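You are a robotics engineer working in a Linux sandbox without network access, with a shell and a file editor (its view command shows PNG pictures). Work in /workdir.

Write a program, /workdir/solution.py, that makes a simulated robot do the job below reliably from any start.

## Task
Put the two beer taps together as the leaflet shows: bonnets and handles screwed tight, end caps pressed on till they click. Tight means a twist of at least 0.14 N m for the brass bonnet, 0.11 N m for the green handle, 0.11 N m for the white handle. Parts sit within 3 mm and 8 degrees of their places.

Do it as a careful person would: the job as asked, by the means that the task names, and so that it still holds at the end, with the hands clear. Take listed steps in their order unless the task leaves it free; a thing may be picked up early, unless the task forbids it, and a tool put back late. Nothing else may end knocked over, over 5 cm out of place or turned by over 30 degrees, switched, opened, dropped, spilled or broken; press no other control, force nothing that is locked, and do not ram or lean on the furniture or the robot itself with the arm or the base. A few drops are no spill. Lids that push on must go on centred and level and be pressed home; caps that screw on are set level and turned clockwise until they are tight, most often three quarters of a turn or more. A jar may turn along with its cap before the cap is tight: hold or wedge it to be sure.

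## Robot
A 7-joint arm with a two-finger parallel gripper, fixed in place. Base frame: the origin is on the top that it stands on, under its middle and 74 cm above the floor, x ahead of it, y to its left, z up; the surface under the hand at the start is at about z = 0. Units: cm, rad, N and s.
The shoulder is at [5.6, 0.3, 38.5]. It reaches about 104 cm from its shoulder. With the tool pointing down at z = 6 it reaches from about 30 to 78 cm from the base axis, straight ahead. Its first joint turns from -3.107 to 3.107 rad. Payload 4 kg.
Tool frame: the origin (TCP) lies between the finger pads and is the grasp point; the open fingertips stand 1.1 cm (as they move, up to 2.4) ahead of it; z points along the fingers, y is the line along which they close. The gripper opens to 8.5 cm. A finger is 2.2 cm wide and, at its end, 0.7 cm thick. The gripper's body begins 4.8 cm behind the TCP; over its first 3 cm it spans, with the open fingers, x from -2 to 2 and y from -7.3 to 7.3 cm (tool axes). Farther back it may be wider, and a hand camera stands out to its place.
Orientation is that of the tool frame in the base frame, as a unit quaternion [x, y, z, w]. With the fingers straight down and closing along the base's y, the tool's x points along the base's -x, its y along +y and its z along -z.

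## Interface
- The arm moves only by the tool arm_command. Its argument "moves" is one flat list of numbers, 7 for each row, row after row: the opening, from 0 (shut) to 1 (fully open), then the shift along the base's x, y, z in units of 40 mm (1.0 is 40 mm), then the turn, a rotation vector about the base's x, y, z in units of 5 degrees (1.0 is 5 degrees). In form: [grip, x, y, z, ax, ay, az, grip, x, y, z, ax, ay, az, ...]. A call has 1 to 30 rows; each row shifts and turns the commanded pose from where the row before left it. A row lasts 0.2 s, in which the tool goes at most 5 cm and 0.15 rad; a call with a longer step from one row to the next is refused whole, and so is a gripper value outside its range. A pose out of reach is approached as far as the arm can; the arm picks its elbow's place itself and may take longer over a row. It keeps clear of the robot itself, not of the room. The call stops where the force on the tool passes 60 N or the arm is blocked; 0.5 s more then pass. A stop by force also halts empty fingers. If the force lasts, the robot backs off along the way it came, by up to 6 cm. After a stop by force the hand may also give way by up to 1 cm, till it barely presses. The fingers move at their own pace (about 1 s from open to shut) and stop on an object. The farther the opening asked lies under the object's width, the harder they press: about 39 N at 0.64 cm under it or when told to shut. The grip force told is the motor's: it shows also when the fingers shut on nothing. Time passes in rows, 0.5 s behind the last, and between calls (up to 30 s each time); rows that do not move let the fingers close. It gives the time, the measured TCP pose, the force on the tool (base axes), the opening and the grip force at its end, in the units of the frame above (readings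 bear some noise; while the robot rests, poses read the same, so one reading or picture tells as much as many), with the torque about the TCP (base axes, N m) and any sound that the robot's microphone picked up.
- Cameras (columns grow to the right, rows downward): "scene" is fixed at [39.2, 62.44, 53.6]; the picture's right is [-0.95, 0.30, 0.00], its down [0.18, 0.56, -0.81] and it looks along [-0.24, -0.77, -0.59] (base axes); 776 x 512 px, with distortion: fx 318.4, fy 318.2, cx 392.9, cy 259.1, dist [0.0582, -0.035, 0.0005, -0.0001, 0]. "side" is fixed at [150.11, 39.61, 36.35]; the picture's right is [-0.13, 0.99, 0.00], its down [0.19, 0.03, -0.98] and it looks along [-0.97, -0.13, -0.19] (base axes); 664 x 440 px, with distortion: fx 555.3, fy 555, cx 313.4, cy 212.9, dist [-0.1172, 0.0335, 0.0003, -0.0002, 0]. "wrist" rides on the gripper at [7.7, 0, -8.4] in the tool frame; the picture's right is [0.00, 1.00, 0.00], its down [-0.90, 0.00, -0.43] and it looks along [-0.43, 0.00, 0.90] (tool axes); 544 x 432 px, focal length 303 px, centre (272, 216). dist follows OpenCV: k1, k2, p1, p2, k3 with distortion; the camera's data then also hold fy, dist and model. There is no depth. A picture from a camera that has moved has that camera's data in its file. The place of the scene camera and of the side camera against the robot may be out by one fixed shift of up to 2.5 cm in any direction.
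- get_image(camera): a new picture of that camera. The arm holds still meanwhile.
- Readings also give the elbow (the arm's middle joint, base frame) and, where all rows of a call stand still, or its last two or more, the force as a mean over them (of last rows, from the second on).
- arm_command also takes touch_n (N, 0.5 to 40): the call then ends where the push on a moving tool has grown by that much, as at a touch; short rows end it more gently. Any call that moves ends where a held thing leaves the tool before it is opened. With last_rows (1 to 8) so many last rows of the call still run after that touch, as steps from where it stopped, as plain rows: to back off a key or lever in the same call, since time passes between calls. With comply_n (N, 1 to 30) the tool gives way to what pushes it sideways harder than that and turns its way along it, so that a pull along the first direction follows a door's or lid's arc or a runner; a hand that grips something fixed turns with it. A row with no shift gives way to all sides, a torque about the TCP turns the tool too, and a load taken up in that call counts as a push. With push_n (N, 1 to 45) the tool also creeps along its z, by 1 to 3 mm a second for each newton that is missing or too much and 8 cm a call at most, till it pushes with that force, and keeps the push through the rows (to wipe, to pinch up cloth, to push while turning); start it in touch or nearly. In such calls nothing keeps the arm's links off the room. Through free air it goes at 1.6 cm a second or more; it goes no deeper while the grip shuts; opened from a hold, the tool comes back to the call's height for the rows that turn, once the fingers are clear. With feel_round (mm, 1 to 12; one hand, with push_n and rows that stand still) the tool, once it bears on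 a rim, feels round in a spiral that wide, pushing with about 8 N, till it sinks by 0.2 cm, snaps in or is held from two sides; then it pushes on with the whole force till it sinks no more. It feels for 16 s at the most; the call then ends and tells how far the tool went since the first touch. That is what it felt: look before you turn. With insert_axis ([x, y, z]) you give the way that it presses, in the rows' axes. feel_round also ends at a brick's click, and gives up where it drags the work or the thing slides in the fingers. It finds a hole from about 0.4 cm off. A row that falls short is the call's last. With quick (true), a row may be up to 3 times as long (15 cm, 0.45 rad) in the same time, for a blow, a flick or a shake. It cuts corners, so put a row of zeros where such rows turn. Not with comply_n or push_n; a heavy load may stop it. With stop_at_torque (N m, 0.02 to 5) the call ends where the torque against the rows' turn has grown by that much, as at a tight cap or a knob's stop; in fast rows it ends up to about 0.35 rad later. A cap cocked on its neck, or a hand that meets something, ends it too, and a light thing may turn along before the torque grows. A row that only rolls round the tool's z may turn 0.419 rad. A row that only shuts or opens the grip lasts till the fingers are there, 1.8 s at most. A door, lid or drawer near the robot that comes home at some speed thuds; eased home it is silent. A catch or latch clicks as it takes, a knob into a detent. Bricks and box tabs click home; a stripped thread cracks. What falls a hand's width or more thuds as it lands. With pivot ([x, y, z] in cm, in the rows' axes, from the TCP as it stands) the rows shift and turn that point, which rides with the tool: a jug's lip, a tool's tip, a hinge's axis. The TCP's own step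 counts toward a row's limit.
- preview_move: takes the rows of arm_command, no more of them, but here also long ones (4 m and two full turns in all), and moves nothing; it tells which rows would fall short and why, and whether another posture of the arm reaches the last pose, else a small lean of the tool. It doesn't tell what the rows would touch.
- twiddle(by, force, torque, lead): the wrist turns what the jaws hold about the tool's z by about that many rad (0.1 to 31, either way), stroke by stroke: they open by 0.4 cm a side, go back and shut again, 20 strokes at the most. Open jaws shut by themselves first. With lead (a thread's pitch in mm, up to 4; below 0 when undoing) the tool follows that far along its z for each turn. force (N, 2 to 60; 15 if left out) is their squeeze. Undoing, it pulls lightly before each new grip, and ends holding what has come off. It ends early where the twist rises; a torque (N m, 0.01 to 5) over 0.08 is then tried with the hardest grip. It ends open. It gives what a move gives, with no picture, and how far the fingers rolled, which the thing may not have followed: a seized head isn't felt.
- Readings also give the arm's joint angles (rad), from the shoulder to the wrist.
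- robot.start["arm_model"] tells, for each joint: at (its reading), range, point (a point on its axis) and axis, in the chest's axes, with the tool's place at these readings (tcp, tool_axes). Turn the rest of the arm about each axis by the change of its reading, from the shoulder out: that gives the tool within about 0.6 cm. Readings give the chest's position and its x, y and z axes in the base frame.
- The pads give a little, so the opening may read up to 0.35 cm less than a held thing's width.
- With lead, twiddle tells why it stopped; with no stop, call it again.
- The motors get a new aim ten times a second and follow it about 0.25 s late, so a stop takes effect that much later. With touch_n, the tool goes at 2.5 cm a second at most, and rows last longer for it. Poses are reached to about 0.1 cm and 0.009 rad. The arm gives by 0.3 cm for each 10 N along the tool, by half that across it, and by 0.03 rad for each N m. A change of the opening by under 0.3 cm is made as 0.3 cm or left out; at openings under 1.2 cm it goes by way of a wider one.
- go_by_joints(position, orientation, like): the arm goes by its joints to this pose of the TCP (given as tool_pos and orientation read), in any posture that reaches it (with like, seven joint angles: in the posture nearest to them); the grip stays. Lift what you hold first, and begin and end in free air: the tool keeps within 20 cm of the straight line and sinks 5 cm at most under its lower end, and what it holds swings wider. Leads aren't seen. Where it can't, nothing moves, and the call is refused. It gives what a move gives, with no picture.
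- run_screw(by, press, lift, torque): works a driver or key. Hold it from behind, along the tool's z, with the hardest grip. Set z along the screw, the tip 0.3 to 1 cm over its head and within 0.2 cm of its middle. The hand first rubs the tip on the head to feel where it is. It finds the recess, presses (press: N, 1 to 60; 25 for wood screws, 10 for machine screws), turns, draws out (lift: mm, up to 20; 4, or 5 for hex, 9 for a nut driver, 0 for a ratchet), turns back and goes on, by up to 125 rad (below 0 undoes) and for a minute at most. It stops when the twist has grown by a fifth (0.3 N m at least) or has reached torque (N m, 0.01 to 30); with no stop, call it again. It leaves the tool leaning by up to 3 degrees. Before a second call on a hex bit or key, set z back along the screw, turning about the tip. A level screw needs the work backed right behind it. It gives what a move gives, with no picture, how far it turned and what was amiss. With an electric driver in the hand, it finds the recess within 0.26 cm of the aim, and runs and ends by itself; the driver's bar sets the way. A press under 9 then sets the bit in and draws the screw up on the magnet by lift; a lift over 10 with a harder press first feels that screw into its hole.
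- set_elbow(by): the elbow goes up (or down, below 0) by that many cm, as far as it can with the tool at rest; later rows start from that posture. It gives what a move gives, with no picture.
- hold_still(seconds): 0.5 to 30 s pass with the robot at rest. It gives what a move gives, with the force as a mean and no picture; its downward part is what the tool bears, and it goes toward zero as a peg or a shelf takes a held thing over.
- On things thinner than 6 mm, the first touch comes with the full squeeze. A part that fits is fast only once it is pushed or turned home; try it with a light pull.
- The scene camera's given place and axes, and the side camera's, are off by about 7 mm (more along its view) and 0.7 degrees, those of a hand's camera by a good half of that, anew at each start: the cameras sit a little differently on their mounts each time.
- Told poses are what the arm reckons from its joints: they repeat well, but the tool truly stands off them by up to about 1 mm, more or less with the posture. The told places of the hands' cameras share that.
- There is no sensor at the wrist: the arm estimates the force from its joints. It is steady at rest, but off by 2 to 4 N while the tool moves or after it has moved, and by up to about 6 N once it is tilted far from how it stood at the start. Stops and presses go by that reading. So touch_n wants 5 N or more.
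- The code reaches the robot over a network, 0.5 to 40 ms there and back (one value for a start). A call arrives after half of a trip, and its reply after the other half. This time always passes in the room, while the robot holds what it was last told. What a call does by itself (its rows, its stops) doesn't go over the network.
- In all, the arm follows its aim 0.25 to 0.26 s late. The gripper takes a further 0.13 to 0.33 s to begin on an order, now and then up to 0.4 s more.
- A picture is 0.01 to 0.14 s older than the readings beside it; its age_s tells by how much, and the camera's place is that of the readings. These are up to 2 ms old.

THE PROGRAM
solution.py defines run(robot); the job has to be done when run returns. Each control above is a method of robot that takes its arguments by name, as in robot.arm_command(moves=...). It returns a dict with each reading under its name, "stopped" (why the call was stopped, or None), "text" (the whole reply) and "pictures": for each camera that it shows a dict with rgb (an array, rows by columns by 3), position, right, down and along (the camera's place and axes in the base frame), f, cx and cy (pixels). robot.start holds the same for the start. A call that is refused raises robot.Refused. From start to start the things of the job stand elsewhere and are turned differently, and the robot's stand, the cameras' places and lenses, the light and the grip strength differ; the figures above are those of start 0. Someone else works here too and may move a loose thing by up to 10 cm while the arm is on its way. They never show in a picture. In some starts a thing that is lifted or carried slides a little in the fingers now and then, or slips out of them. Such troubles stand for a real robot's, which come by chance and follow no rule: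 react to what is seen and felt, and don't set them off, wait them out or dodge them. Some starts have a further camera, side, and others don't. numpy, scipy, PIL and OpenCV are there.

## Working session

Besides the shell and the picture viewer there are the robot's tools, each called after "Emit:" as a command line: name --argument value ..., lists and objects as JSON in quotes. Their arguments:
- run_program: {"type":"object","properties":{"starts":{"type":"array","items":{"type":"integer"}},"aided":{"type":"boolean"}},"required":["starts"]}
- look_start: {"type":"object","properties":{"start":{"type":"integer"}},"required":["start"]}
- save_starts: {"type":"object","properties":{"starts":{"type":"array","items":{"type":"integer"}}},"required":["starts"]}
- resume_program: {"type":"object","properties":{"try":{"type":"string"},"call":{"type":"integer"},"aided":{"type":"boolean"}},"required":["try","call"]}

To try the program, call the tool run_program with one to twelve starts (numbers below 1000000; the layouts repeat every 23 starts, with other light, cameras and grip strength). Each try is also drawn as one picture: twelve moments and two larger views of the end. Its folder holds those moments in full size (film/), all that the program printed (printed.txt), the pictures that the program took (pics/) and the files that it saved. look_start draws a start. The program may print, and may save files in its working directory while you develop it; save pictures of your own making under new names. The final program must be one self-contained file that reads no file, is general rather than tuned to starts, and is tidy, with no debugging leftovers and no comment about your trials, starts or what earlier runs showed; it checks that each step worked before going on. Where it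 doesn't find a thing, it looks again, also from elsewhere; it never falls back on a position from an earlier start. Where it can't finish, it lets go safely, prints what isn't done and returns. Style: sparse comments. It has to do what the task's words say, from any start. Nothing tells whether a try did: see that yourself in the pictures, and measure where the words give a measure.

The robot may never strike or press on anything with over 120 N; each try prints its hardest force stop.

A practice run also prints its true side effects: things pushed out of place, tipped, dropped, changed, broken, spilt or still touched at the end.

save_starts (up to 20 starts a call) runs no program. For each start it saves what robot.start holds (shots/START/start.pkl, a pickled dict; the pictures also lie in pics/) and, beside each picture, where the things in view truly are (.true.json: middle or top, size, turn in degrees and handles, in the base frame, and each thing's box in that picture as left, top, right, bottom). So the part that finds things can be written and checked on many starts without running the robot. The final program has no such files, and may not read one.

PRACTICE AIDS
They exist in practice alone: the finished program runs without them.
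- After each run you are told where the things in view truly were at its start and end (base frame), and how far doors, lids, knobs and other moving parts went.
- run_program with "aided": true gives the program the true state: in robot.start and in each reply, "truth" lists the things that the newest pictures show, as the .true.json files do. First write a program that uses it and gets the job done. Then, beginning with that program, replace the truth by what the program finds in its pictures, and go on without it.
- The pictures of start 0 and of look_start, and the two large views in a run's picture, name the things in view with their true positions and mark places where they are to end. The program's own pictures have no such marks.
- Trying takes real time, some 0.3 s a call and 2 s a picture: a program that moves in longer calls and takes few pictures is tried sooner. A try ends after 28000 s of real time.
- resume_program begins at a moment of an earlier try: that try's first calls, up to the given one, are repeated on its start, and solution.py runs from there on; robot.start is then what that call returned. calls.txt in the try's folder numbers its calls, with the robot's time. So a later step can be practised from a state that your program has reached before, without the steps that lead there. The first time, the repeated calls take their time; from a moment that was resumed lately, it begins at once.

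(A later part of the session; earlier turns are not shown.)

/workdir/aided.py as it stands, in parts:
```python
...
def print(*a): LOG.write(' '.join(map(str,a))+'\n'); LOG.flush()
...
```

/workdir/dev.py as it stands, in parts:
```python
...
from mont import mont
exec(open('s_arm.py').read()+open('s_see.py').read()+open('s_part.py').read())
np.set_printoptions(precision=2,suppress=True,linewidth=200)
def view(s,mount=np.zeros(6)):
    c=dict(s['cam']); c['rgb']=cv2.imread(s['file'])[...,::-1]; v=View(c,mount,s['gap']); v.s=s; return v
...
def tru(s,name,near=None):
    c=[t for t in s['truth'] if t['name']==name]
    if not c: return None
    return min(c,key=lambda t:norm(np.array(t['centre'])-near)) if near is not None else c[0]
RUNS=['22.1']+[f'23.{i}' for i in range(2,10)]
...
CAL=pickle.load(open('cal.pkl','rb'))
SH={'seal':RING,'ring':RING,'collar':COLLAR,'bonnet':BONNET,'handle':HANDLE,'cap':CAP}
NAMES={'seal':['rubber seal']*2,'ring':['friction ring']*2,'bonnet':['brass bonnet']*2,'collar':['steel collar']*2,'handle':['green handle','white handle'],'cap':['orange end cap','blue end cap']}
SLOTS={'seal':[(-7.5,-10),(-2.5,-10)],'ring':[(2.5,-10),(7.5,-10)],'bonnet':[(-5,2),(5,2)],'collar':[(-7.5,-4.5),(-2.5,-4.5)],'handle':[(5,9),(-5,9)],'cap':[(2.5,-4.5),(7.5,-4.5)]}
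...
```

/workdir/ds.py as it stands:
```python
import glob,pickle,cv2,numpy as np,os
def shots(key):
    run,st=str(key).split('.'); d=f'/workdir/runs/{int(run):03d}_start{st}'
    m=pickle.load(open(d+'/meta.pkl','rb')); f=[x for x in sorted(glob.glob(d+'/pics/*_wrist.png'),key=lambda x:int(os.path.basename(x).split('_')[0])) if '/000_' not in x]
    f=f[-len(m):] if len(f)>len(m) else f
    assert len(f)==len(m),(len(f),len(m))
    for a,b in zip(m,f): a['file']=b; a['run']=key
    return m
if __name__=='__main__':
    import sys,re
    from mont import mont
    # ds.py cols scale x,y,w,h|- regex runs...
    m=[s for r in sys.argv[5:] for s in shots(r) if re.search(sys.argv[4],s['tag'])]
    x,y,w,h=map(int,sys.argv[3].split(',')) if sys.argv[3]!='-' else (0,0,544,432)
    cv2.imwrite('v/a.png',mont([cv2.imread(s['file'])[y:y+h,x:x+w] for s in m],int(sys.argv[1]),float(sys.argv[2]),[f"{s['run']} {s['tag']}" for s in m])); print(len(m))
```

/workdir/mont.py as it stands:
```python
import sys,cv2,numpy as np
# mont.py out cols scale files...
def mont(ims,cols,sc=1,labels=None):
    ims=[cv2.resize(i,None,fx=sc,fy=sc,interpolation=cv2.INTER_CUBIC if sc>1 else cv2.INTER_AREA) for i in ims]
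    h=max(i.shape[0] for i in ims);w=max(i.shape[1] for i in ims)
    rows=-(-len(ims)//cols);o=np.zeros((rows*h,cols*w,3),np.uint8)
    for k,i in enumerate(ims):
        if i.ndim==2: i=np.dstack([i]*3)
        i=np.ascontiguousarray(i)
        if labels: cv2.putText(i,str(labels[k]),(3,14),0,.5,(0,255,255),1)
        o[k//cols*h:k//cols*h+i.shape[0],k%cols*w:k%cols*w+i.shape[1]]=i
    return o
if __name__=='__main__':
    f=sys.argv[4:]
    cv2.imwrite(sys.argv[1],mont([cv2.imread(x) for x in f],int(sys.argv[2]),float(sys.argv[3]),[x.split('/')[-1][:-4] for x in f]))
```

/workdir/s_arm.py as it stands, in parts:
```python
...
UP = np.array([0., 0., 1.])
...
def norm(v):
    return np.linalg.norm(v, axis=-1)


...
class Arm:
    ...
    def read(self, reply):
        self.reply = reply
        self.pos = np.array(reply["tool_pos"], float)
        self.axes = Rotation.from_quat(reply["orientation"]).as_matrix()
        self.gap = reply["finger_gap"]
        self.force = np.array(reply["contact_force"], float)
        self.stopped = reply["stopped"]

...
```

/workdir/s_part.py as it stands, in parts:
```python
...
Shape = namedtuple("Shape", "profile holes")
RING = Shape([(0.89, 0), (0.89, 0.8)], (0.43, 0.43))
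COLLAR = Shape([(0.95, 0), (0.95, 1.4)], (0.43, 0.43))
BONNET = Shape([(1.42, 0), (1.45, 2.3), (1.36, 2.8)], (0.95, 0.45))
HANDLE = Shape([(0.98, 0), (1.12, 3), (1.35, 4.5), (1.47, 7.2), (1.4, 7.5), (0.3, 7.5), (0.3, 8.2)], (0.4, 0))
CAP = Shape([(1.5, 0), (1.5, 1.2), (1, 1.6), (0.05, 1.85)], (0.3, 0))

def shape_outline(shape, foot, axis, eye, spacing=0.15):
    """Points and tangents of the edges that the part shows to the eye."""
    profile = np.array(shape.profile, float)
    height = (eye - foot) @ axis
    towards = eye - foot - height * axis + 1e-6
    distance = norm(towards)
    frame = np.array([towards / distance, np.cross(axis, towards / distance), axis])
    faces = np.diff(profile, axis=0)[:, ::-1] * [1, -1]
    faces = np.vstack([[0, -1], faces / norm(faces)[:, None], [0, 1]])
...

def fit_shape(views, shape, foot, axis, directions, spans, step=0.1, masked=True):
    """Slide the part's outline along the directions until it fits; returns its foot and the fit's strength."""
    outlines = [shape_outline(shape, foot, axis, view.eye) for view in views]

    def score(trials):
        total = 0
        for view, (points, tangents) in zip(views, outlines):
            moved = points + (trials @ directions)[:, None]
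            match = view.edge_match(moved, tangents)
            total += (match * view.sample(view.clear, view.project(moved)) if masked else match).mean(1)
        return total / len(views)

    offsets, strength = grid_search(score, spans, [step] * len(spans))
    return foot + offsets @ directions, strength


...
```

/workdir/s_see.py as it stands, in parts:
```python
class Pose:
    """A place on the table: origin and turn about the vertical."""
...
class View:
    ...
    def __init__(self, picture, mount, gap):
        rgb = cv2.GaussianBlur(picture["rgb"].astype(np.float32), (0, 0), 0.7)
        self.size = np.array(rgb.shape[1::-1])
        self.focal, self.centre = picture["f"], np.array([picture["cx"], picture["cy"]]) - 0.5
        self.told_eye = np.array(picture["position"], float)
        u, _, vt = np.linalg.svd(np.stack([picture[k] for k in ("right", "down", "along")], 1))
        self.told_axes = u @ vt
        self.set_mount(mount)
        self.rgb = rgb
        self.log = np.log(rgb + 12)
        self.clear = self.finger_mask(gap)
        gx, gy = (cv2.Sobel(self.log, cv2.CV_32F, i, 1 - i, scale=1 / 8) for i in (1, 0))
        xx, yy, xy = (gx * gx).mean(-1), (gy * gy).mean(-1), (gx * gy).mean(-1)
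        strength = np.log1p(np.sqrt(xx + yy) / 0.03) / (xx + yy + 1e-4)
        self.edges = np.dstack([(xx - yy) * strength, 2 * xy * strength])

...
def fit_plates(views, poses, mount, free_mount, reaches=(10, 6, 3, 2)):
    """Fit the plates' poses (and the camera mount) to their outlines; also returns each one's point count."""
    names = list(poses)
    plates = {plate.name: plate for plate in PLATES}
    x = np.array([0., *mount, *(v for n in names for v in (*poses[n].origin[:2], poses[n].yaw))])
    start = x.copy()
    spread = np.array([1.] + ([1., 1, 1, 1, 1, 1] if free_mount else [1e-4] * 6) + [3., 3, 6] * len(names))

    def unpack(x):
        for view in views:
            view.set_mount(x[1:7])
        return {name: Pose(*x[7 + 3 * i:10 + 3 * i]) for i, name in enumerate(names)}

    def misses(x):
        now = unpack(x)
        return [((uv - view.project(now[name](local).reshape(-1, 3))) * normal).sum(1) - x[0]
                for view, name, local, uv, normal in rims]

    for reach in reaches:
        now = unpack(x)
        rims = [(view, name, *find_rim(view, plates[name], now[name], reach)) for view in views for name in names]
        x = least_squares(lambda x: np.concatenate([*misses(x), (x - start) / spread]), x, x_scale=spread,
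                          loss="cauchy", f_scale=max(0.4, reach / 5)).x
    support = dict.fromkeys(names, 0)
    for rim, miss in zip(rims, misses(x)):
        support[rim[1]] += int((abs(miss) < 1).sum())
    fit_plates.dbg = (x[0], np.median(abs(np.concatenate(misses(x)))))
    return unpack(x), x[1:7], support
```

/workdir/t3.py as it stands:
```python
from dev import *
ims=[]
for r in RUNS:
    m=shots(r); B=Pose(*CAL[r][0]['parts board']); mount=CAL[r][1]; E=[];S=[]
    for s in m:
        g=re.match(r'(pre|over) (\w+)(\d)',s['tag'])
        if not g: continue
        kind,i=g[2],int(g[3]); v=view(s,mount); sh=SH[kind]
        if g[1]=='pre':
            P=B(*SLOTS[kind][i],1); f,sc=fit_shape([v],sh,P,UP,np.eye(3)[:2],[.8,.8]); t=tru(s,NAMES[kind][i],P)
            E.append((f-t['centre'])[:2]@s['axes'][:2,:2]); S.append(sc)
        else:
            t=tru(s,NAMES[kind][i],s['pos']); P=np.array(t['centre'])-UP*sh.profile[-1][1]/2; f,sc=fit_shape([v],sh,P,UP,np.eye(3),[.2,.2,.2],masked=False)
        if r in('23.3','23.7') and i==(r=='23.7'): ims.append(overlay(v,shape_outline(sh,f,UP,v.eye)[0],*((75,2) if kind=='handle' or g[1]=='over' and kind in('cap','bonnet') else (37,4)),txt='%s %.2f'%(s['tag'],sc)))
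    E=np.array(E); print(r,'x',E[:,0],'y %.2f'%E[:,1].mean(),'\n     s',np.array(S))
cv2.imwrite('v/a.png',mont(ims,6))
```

```bash
cd /workdir && cat > t7.py <<'EOF'
from dev import *
for r in RUNS:
    m=shots(r); mount=CAL[r][1]; out=[]
    for s in m:
        g=re.match(r'(over) (\w+)(\d)',s['tag'])
        if not g: continue
        kind,i=g[2],int(g[3]); v=view(s,mount); sh=SH[kind]; t=tru(s,NAMES[kind][i],s['pos'])
        if t is None or norm(t['centre']-s['pos'])>4: continue
        P=np.array(t['centre'])-UP*sh.profile[-1][1]/2; ax=s['axes'].T
        f,sc=fit_shape([v],sh,P,UP,ax,[1.4,.1,1.4],masked=False)
        f1,sc1=fit_shape([v],sh,P,UP,ax[:2],[.3,.1],masked=False)
        out.append('%s%d %s %.2f/%.2f %.2f'%(kind[:3],i,(ax@(f-P))[[0,2]],sc,sc1,(ax@(f1-P))[0]))
    print(r); print('   '+'\n   '.join(' | '.join(out[k:k+4]) for k in(0,4,8)))
EOF
time python3 t7.py
```

```text
22.1
   sea0 [-0.44  0.66] 1.68/1.12 0.07 | sea1 [-0.46  0.54] 1.73/1.32 -0.07 | rin0 [-0.16  0.26] 1.20/1.06 0.02 | rin1 [-0.11  0.13] 1.12/1.09 -0.02
   bon0 [-0.11  0.19] 1.70/1.57 0.02 | bon1 [-0.14  0.2 ] 1.34/1.18 0.02 | col0 [-0.34  0.3 ] 1.03/0.88 -0.17 | col1 [-0.2   0.24] 1.22/1.08 -0.04
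   han1 [-0.04  0.07] 1.12/1.09 -0.00 | cap0 [-0.02 -0.03] 1.39/1.38 -0.04
23.2
   sea0 [-0.59  0.78] 1.97/1.28 0.08 | sea1 [-0.6   0.77] 1.79/1.32 -0.02 | rin0 [-0.52  0.59] 1.10/0.87 -0.03 | rin1 [-0.32  0.33] 1.03/0.95 -0.09
   bon0 [-0.19  0.21] 1.79/1.57 -0.02 | bon1 [-0.37  0.41] 1.29/1.12 -0.03 | col0 [-0.54  0.53] 1.04/0.86 -0.08 | col1 [-0.44  0.48] 1.18/0.91 -0.06
   han0 [-0.31  0.36] 1.56/1.08 -0.20 | han1 [-0.16  0.18] 1.22/1.09 -0.00 | cap0 [-0.19  0.13] 1.79/1.70 -0.09 | cap1 [-0.21  0.14] 1.74/1.65 -0.11
23.3
   sea0 [-0.4   0.53] 2.05/1.67 -0.03 | sea1 [-0.39  0.5 ] 1.87/1.55 -0.07 | rin0 [-0.28  0.37] 1.56/1.49 -0.04 | rin1 [-0.23  0.37] 1.51/1.45 -0.00
   bon0 [-0.09  0.09] 1.74/1.71 -0.02 | bon1 [-0.12  0.22] 1.34/1.21 0.06 | col0 [-0.26  0.27] 1.29/1.18 -0.08 | col1 [-0.18  0.16] 1.23/1.21 -0.08
   han0 [-0.13  0.11] 1.49/1.46 -0.04 | han1 [-0.2   0.13] 1.08/1.04 -0.07 | cap0 [-0.1  -0.06] 1.99/1.98 -0.13 | cap1 [-0.06  0.03] 1.77/1.77 -0.03
23.4
   sea0 [-0.54  0.76] 1.90/1.24 0.08 | sea1 [-0.48  0.6 ] 1.73/1.26 -0.07 | rin0 [-0.33  0.47] 1.08/0.92 -0.02 | rin1 [-0.11  0.17] 1.24/1.24 -0.00
   bon0 [-0.18  0.14] 1.61/1.52 -0.07 | bon1 [-0.51  0.53] 1.32/1.13 -0.02 | col0 [-0.3   0.36] 1.02/0.95 0.00 | col1 [-0.29  0.31] 1.09/1.02 -0.08
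   han0 [-0.21  0.23] 1.45/1.17 -0.00 | han1 [0.   0.08] 1.09/1.04 0.06 | cap0 [-0.04 -0.04] 1.76/1.74 -0.08 | cap1 [-0.09  0.08] 1.60/1.57 -0.04
23.5
   sea0 [-0.66  0.56] 1.98/1.40 -0.19 | sea1 [-0.54  0.53] 1.76/1.37 -0.11 | rin0 [-0.46  0.42] 1.05/1.04 -0.10 | rin1 [-0.14 -0.06] 1.15/1.15 -0.18
   bon0 [-0.12  0.14] 1.66/1.57 -0.01 | bon1 [-0.28  0.13] 1.33/1.29 -0.16 | col0 [-0.44  0.37] 1.22/1.06 -0.11 | col1 [-0.34  0.3 ] 1.04/0.98 -0.10
   han0 [-0.21  0.13] 1.51/1.35 -0.10 | han1 [-0.11  0.01] 1.24/1.24 -0.10 | cap0 [-0.16 -0.11] 1.83/1.78 -0.23
23.6
   sea0 [-0.36  0.56] 1.85/1.39 0.11 | sea1 [-0.43  0.6 ] 1.70/1.15 0.08 | rin0 [-0.22  0.33] 1.20/1.04 0.04 | rin1 [-0.3   0.48] 1.29/1.16 0.02
   bon0 [-0.12  0.22] 1.68/1.48 0.07 | bon1 [-0.06  0.13] 1.27/1.19 0.06 | col0 [-0.36  0.37] 1.11/0.89 -0.09 | col1 [-0.21  0.27] 1.07/1.00 -0.03
   han0 [-0.13  0.23] 1.42/1.16 0.12 | han1 [-0.04  0.17] 1.27/1.10 0.09 | cap0 [-0.07 -0.02] 1.87/1.86 -0.08 | cap1 [-0.03  0.1 ] 1.69/1.63 0.03
23.7
   sea0 [-0.37  0.43] 1.84/1.54 -0.08 | sea1 [-0.39  0.47] 1.50/1.30 -0.02 | rin0 [-0.29  0.36] 1.09/1.01 -0.04 | rin1 [-0.22  0.21] 1.35/1.30 -0.09
   bon0 [-0.13  0.09] 1.75/1.74 -0.08 | bon1 [-0.02  0.01] 1.41/1.40 -0.01 | col0 [-0.39  0.3 ] 1.21/1.15 -0.14 | col1 [-0.41  0.37] 1.10/1.00 -0.18
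   han0 [-0.28  0.28] 1.37/1.17 -0.00 | han1 [-0.08  0.1 ] 1.12/1.08 -0.01 | cap0 [-0.06 -0.1 ] 1.84/1.78 -0.11 | cap1 [-0.11 -0.03] 1.73/1.73 -0.13
23.8
   sea0 [-0.49  0.72] 1.74/1.18 0.11 | sea1 [-0.44  0.62] 1.53/1.10 0.06 | rin0 [-0.21  0.41] 1.07/0.87 0.09 | rin1 [-0.29  0.52] 0.87/0.82 0.04
   bon0 [0.01 0.22] 1.40/1.23 0.18 | bon1 [-0.3   0.42] 1.15/1.01 0.12 | col0 [-0.3   0.43] 0.96/0.74 0.10 | col1 [-0.21  0.37] 1.02/0.88 0.06
   han0 [-0.19  0.38] 1.26/0.93 -0.02 | han1 [-0.01  0.07] 1.04/1.02 0.04 | cap0 [-0.02  0.09] 1.52/1.48 0.03 | cap1 [-0.03  0.08] 1.58/1.55 0.02
23.9
   sea0 [-0.49  0.64] 1.71/1.30 0.03 | sea1 [-0.32  0.29] 1.42/1.36 -0.03 | rin0 [-0.26  0.22] 1.03/1.00 -0.09 | rin1 [-0.19  0.11] 1.38/1.36 -0.11
   bon0 [-0.13  0.09] 1.70/1.67 -0.07 | bon1 [-0.58  0.61] 1.37/1.25 -0.01 | col0 [-0.34  0.3 ] 1.28/1.10 -0.10 | col1 [-0.23  0.2 ] 1.03/0.99 -0.06
   han0 [-0.13  0.21] 1.25/1.15 0.09 | han1 [-0.01  0.03] 1.10/1.09 0.01 | cap0 [-0.03 -0.08] 1.61/1.57 -0.08 | cap1 [-0.08 -0.02] 1.64/1.63 -0.09
real	0m6.354s
user	0m5.860s
sys	0m0.334s
```

```bash
cd /workdir && python3 - <<'EOF'
s=open('s_see.py').read()
s=s.replace('''        gx, gy = (cv2.Sobel(self.log, cv2.CV_32F, i, 1 - i, scale=1 / 8) for i in (1, 0))
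''','''        level = cv2.GaussianBlur(rgb, (0, 0), 6) + 12
        gx, gy = (cv2.Sobel(rgb, cv2.CV_32F, i, 1 - i, scale=1 / 8) / level for i in (1, 0))
''')
open('s_see.py','w').write(s)
EOF
python3 t7.py | head -24; python3 t3.py; python3 ds.py 6 3 232,235,84,90 'over (seal|ring|collar)' 23.3 23.4 23.8
```

```text
22.1
   sea0 [-0.39  0.57] 1.53/1.09 0.04 | sea1 [-0.41  0.48] 1.60/1.29 -0.07 | rin0 [-0.18  0.28] 1.16/1.02 0.01 | rin1 [-0.14  0.18] 1.10/1.06 -0.02
   bon0 [-0.1   0.17] 1.61/1.51 0.02 | bon1 [-0.14  0.2 ] 1.27/1.10 0.01 | col0 [-0.34  0.3 ] 0.98/0.83 -0.17 | col1 [-0.18  0.21] 1.14/1.00 -0.02
   han1 [-0.06  0.08] 1.11/1.07 -0.00 | cap0 [-0.01 -0.06] 1.34/1.33 -0.04
23.2
   sea0 [-0.51  0.68] 1.78/1.22 0.07 | sea1 [-0.6   0.77] 1.64/1.25 -0.02 | rin0 [-0.51  0.57] 1.08/0.84 -0.07 | rin1 [-0.32  0.33] 0.99/0.91 -0.09
   bon0 [-0.19  0.21] 1.70/1.51 -0.02 | bon1 [-0.67  0.67] 1.20/1.05 -0.03 | col0 [-0.51  0.49] 1.00/0.84 -0.08 | col1 [-0.51  0.57] 1.08/0.83 -0.06
   han0 [-0.31  0.36] 1.50/1.05 -0.19 | han1 [-0.16  0.17] 1.19/1.05 -0.00 | cap0 [-0.19  0.13] 1.70/1.62 -0.09 | cap1 [-0.2   0.12] 1.63/1.56 -0.11
23.3
   sea0 [-0.34  0.44] 1.84/1.59 -0.04 | sea1 [-0.39  0.48] 1.70/1.47 -0.07 | rin0 [-0.29  0.37] 1.47/1.41 -0.06 | rin1 [-0.23  0.37] 1.44/1.38 -0.00
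   bon0 [-0.08  0.08] 1.63/1.61 -0.02 | bon1 [-0.1  0.2] 1.24/1.13 0.06 | col0 [-0.26  0.26] 1.28/1.17 -0.08 | col1 [-0.18  0.16] 1.21/1.18 -0.08
   han0 [-0.12  0.09] 1.41/1.38 -0.04 | han1 [-0.2   0.13] 1.03/1.00 -0.07 | cap0 [-0.09 -0.08] 1.91/1.89 -0.14 | cap1 [-0.06  0.02] 1.66/1.66 -0.04
23.4
   sea0 [-0.44  0.61] 1.73/1.17 0.06 | sea1 [-0.42  0.5 ] 1.61/1.23 -0.07 | rin0 [-0.38  0.52] 1.03/0.89 -0.02 | rin1 [-0.11  0.17] 1.20/1.19 -0.00
   bon0 [-0.14  0.1 ] 1.53/1.49 -0.08 | bon1 [-0.49  0.5 ] 1.28/1.06 -0.02 | col0 [-0.31  0.37] 0.98/0.92 0.00 | col1 [-0.3   0.32] 1.06/0.98 -0.06
   han0 [-0.19  0.2 ] 1.40/1.15 -0.01 | han1 [-0.01  0.1 ] 1.07/1.01 0.06 | cap0 [-0.03 -0.07] 1.66/1.64 -0.08 | cap1 [-0.08  0.06] 1.49/1.47 -0.04
23.5
   sea0 [-0.64  0.53] 1.79/1.36 -0.21 | sea1 [-0.48  0.46] 1.59/1.27 -0.10 | rin0 [-0.46  0.42] 1.02/1.00 -0.10 | rin1 [-0.12 -0.09] 1.11/1.10 -0.18
   bon0 [-0.09  0.1 ] 1.58/1.52 -0.01 | bon1 [-0.27  0.13] 1.27/1.24 -0.16 | col0 [-0.42  0.34] 1.17/1.05 -0.10 | col1 [-0.32  0.28] 1.01/0.93 -0.10
   han0 [-0.2   0.12] 1.45/1.33 -0.10 | han1 [-0.13  0.03] 1.21/1.20 -0.11 | cap0 [-0.16 -0.11] 1.74/1.67 -0.24
23.6
   sea0 [-0.31  0.49] 1.71/1.31 0.10 | sea1 [-0.4   0.57] 1.57/1.07 0.08 | rin0 [-0.19  0.29] 1.16/1.00 0.04 | rin1 [-0.29  0.47] 1.23/1.10 0.03
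   bon0 [-0.11  0.21] 1.60/1.43 0.06 | bon1 [-0.06  0.13] 1.22/1.15 0.06 | col0 [-0.31  0.31] 1.09/0.86 -0.09 | col1 [-0.21  0.27] 1.04/0.95 -0.03
   han0 [-0.12  0.21] 1.36/1.14 0.12 | han1 [-0.04  0.17] 1.23/1.07 0.09 | cap0 [-0.04 -0.06] 1.80/1.78 -0.08 | cap1 [-0.02  0.08] 1.60/1.56 0.03
22.1 x [-0.05  0.01 -0.03 -0.03 -0.01  0.03  0.06 -0.07 -0.02  0.07 -0.08 -0.05] y -0.01 
     s [1.81 1.84 1.84 1.94 1.66 1.66 1.19 1.13 1.29 1.28 1.59 1.48]
23.2 x [-0.01 -0.1  -0.05  0.01  0.08 -0.02 -0.01 -0.02 -0.    0.04 -0.09 -0.08] y 0.06 
     s [1.84 1.83 2.07 2.1  1.77 1.76 1.34 1.25 1.44 1.34 1.74 1.59]
23.3 x [-0.   -0.06  0.   -0.   -0.15 -0.08 -0.11 -0.07  0.   -0.01 -0.03 -0.21] y -0.09 
     s [1.91 1.98 2.03 2.09 1.75 1.76 1.35 1.36 1.49 1.26 1.65 1.65]
23.4 x [ 0.05 -0.02  0.02  0.06  0.16  0.09  0.07  0.01  0.04  0.1  -0.07 -0.03] y 0.09 
     s [1.8  1.81 2.01 2.07 1.68 1.69 1.22 1.15 1.35 1.29 1.63 1.53]
23.5 x [-0.04 -0.13 -0.07 -0.01  0.03  0.01  0.02 -0.08 -0.03 -0.01 -0.15 -0.08] y 0.13 
     s [2.05 1.99 2.01 2.12 1.72 1.72 1.36 1.38 1.51 1.4  1.74 1.64]
23.6 x [ 0.05 -0.04  0.04  0.04  0.15  0.17  0.05 -0.05  0.06  0.04 -0.01 -0.01] y 0.12 
     s [1.82 1.84 1.98 2.   1.7  1.66 1.29 1.23 1.35 1.29 1.63 1.52]
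23.7 x [-0.01 -0.18 -0.22 -0.16  0.03  0.03  0.05 -0.08 -0.04  0.02 -0.13 -0.12] y 0.08 
     s [2.01 1.94 2.03 2.12 1.72 1.66 1.15 1.17 1.33 1.58 1.68 1.51]
23.8 x [ 0.01  0.06  0.01  0.01  0.02 -0.05  0.08  0.05  0.04  0.16 -0.01  0.07] y -0.04 
     s [1.59 1.52 1.81 1.87 1.64 1.52 1.01 1.15 1.23 1.37 1.52 1.43]
23.9 x [-0.04 -0.07 -0.02 -0.03 -0.06 -0.07  0.05 -0.03  0.05  0.03 -0.05 -0.03] y -0.03 
     s [1.82 1.77 1.98 2.02 1.76 1.71 1.1  1.2  1.27 1.58 1.61 1.44]
18
```

View /workdir/v/a.png

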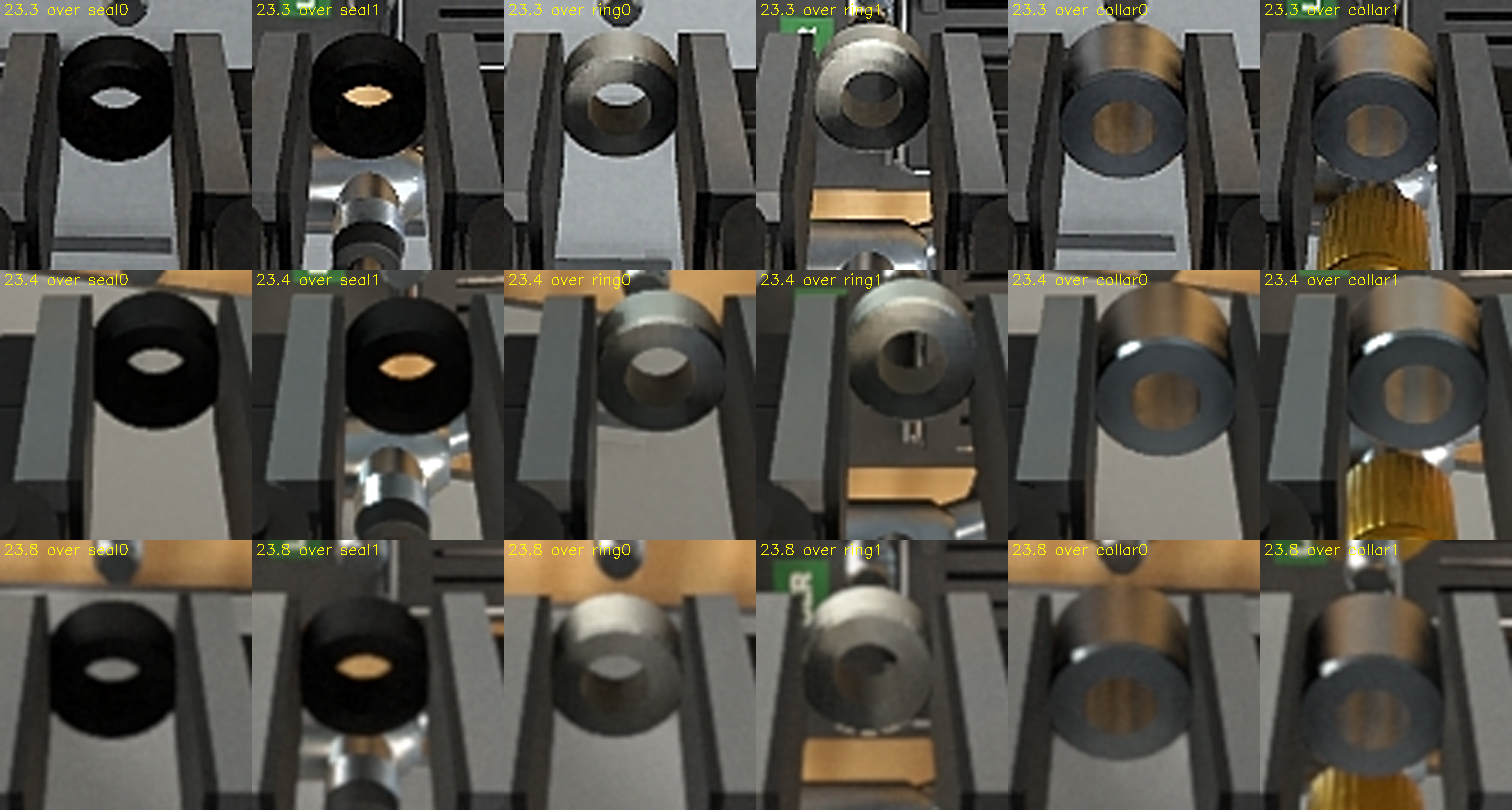

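```bash
cd /workdir && cat > t4.py <<'EOF'
from dev import *
import sys
def make(x):
    if kind=='cap':
        r,h,r2,h2=x
        return Shape([(r,0),(r,h),(r2,h2),(.05,1.85)],(0,0))
    if kind=='handle':
        return Shape([(x[0],0),(x[1],3),(x[2],4.5),(x[3],7.2),(x[4],7.5),(x[5],7.5),(x[5],8.2)],(0,0))
    if kind=='bonnet': return Shape([(x[0],0),(x[1],x[2]),(x[3],2.8)],(0,x[4]))
    r,c,d,hole=x; h=1.4 if kind=='collar' else .8
    return Shape([(r-c,0),(r,d),(r,h-d),(r-c,h)],(hole,hole))
for kind in sys.argv[1:]:
  D=[]
  for r in RUNS:
    m=shots(r); B=Pose(*CAL[r][0]['parts board']); mount=CAL[r][1]
    for s in m:
        g=re.match(r'(over|lift) (\w+)(\d)',s['tag'])
        if not g or g[2]!=kind: continue
        i=int(g[3]); v=view(s,mount); t=tru(s,NAMES[kind][i],s['pos'])
        if t is None or t['tilt']>2 or norm(t['centre']-s['pos'])>4: continue
        D.append((v,np.array(t['centre'])-UP*SH[kind].profile[-1][1]/2))
  x=np.array({'cap':[1.5,1.2,1,1.6],'handle':[.98,1.12,1.35,1.47,1.4,.3],'bonnet':[1.42,1.45,2.3,1.36,.45],'collar':[.93,.05,.05,.46]}.get(kind,[.87,.1,.1,.45]))
  def sc(x): 
    sh=make(x); return np.mean([fit_shape([v],sh,f,UP,np.eye(3)[:2],[.1,.1],masked=False)[1] for v,f in D])
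  b=sc(x); b0=b
  for st in(.04,.02,.01):
   for rep in range(2):
    for k in range(len(x)):
        for sg in(1,-1):
            while True:
                y=x.copy(); y[k]+=sg*st; c=sc(y) if y[k]>0.005 else 0
                if c>b: x,b=y,c
                else: break
  sh=make(x); print(kind,len(D),b0,b,np.round(sh.profile,2).tolist(),sh.holes)
  E=np.array([v.s['axes'].T@(fit_shape([v],sh,f,UP,v.s['axes'].T,[1.4,.1,1.4],masked=False)[0]-f) for v,f in D]); print(E.mean(0),E.std(0),abs(E).max(0),flush=True)
EOF
python3 t4.py seal ring handle > /tmp/a.txt & python3 t4.py collar bonnet cap; wait; cat /tmp/a.txt
```

```text
collar 36 1.14063328286288 1.1735266068883201 [[0.89, 0.0], [0.93, 0.16], [0.93, 1.24], [0.89, 1.4]] (np.float64(0.45), np.float64(0.45))
[-0.03  0.04 -0.03] [0.09 0.08 0.11] [0.3  0.16 0.37]
bonnet 36 1.4300988628104496 1.7772234156511013 [[1.42, 0.0], [1.5, 2.01], [1.28, 2.8]] (0, np.float64(0.46))
[-0.03  0.03  0.01] [0.1  0.06 0.06] [0.23 0.13 0.18]
cap 33 1.62716324327994 1.6360267689719614 [[1.49, 0.0], [1.49, 1.24], [1.0, 1.6], [0.05, 1.85]] (0, 0)
[-0.05  0.04 -0.01] [0.05 0.09 0.08] [0.19 0.18 0.17]
seal 36 1.4504618983223478 1.802030040584773 [[0.84, 0.0], [0.87, 0.12], [0.87, 0.68], [0.84, 0.8]] (np.float64(0.47000000000000003), np.float64(0.47000000000000003))
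[-0.09  0.04  0.08] [0.09 0.08 0.14] [0.26 0.18 0.4 ]
ring 36 0.8940827014814793 1.3501549686139591 [[0.84, 0.0], [0.89, 0.06], [0.89, 0.74], [0.84, 0.8]] (np.float64(0.45), np.float64(0.45))
[-0.02  0.03 -0.03] [0.13 0.09 0.16] [0.54 0.2  0.71]
handle 35 1.0559223725604905 1.200742271551579 [[0.96, 0.0], [1.1, 3.0], [1.36, 4.5], [1.42, 7.2], [1.35, 7.5], [0.22, 7.5], [0.22, 8.2]] (0, 0)
[-0.05  0.05  0.  ] [0.08 0.07 0.08] [0.23 0.16 0.23]
```

```bash
cd /workdir && python3 - <<'EOF'
s=open('s_part.py').read()
a=s.index('RING = Shape'); b=s.index('def shape_outline')
s=s[:a]+'''RING_SHAPE = Shape([(0.84, 0), (0.875, 0.1), (0.875, 0.7), (0.84, 0.8)], (0.46, 0.46))
COLLAR_SHAPE = Shape([(0.89, 0), (0.93, 0.16), (0.93, 1.24), (0.89, 1.4)], (0.45, 0.45))
BONNET_SHAPE = Shape([(1.42, 0), (1.49, 2), (1.31, 2.8)], (0.95, 0.46))
HANDLE_SHAPE = Shape([(0.97, 0), (1.1, 3), (1.36, 4.5), (1.44, 7.2), (1.37, 7.5), (0.25, 7.5), (0.25, 8.2)], (0.4, 0))
CAP_SHAPE = Shape([(1.49, 0), (1.49, 1.24), (1, 1.6), (0.05, 1.85)], (0.3, 0))


'''+s[b:]
s=s.replace('''step=0.1, masked=True):''','''step=0.1, masked=True, doubt=0.):''').replace('''        return total / len(views)
''','''        return total / len(views) - doubt * norm(trials)
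''')
open('s_part.py','w').write(s)
s=open('dev.py').read()
s=s.replace("SH={'seal':RING,'ring':RING,'collar':COLLAR,'bonnet':BONNET,'handle':HANDLE,'cap':CAP}","SH={'seal':RING_SHAPE,'ring':RING_SHAPE,'collar':COLLAR_SHAPE,'bonnet':BONNET_SHAPE,'handle':HANDLE_SHAPE,'cap':CAP_SHAPE}")
open('dev.py','w').write(s)
s=open('s_see.py').read()
s=s.replace("    fit_plates.dbg = (x[0], np.median(abs(np.concatenate(misses(x)))))\n","")
open('s_see.py','w').write(s)
EOF
python3 t3.py
cat > t8.py <<'EOF'
from dev import *
# empty slot strengths, and single view tower support
for r in RUNS:
    m=shots(r); B=Pose(*CAL[r][0]['parts board']); T=Pose(*CAL[r][0]['tap tower']); mount=CAL[r][1]; S=[]; Q=[]
    for s in m:
        g=re.match(r'(pre|over|lift) (\w+)(\d)',s['tag'])
        if not g: continue
        kind,i=g[2],int(g[3]); v=view(s,mount); sh=SH[kind]
        if g[1]=='pre' and i==1:
            f,sc=fit_shape([v],sh,B(*SLOTS[kind][0],1),UP,np.eye(3)[:2],[1,1]); S.append(sc)
        if g[1]=='over':
            p,_,sup=fit_plates([v],{'tap tower':T},mount,False,(5,3,2)); Q.append('%d:%.2f'%(sup['tap tower'],norm(p['tap tower'](5,0,0)-T(5,0,0))))
    print(r,np.array(S),*Q)
EOF
python3 t8.py
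```

```text
22.1 x [-0.02  0.04 -0.03 -0.05 -0.04  0.03  0.03 -0.08 -0.02  0.07 -0.06 -0.04] y -0.01 
     s [1.83 1.86 1.7  1.85 1.58 1.62 1.1  1.05 1.28 1.23 1.59 1.48]
23.2 x [ 0.   -0.09 -0.04  0.    0.03 -0.09 -0.02 -0.06 -0.04  0.03 -0.08 -0.06] y 0.06 
     s [1.82 1.83 1.92 2.08 1.76 1.69 1.3  1.23 1.45 1.32 1.75 1.6 ]
23.3 x [ 0.01 -0.06  0.01 -0.04 -0.21 -0.13 -0.11 -0.08 -0.04  0.   -0.01 -0.2 ] y -0.08 
     s [1.73 1.93 1.97 2.03 1.74 1.75 1.4  1.46 1.4  1.15 1.64 1.65]
23.4 x [ 0.07 -0.01  0.02  0.04  0.14  0.1   0.01 -0.01  0.02  0.09 -0.04 -0.02] y 0.10 
     s [1.84 1.89 1.92 2.01 1.61 1.61 1.03 1.09 1.39 1.24 1.63 1.53]
23.5 x [-0.04 -0.12 -0.07 -0.03  0.02  0.01 -0.01 -0.11 -0.07 -0.01 -0.12 -0.07] y 0.14 
     s [1.94 1.87 1.88 1.99 1.73 1.7  1.45 1.39 1.5  1.3  1.75 1.64]
23.6 x [ 0.06 -0.02  0.02  0.03  0.13  0.18  0.04 -0.07  0.04  0.03  0.    0.01] y 0.13 
     s [1.84 1.85 1.91 1.97 1.65 1.6  1.31 1.25 1.34 1.23 1.63 1.53]
23.7 x [-0.01 -0.18 -0.22 -0.17  0.02  0.04  0.02 -0.1  -0.11  0.01 -0.1  -0.11] y 0.09 
     s [1.92 1.99 2.02 2.17 1.81 1.77 1.09 0.98 1.3  1.42 1.68 1.51]
23.8 x [ 0.04  0.08  0.02 -0.   -0.04 -0.12  0.08  0.04  0.02  0.15  0.01  0.07] y -0.05 
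     s [1.63 1.63 1.71 1.77 1.6  1.46 0.96 0.96 1.21 1.32 1.52 1.43]
23.9 x [-0.03 -0.06 -0.04 -0.05 -0.06 -0.08 -0.   -0.06 -0.02  0.04 -0.04 -0.02] y -0.02 
     s [1.84 1.78 1.84 1.95 1.83 1.79 1.07 1.05 1.23 1.47 1.61 1.43]
22.1 [0.05 0.1  0.07 0.18 0.18 0.12] 29:0.15 51:0.03 31:0.15 48:0.08 29:0.14 49:0.06 30:0.14 50:0.05 35:0.16 51:0.04 33:0.10 47:0.09
23.2 [0.17 0.22 0.08 0.34 0.24 0.11] 30:0.14 52:0.03 33:0.16 47:0.09 30:0.16 49:0.05 30:0.15 51:0.04 32:0.14 50:0.04 37:0.19 45:0.11
23.3 [0.26 0.27 0.01 0.29 0.25 0.13] 30:0.11 51:0.07 31:0.14 48:0.09 31:0.12 48:0.14 31:0.12 50:0.08 35:0.15 51:0.08 36:0.09 46:0.12
23.4 [0.01 0.05 0.08 0.12 0.23 0.12] 28:0.17 52:0.09 30:0.15 50:0.08 28:0.17 50:0.04 29:0.23 52:0.09 31:0.17 51:0.08 33:0.14 47:0.10
23.5 [0.09 0.14 0.08 0.21 0.24 0.12] 30:0.12 51:0.04 32:0.12 47:0.09 30:0.12 49:0.03 32:0.11 51:0.08 32:0.14 50:0.03 37:0.14 35:0.13
23.6 [0.11 0.13 0.07 0.27 0.21 0.13] 29:0.17 50:0.05 31:0.16 48:0.12 29:0.15 49:0.05 30:0.15 50:0.07 33:0.17 50:0.05 34:0.13 48:0.10
23.7 [0.06 0.13 0.09 0.19 0.2  0.17] 30:0.11 54:0.08 32:0.08 48:0.09 29:0.09 49:0.06 31:0.11 52:0.07 35:0.10 52:0.07 37:0.07 47:0.11
23.8 [0.11 0.15 0.08 0.22 0.14 0.11] 28:0.20 51:0.06 30:0.19 49:0.08 29:0.20 49:0.06 29:0.21 50:0.06 32:0.18 51:0.08 33:0.16 45:0.12
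23.9 [0.04 0.14 0.08 0.12 0.18 0.15] 29:0.13 51:0.02 31:0.12 49:0.08 29:0.13 50:0.08 30:0.13 51:0.03 35:0.13 51:0.02 33:0.16 45:0.09
```

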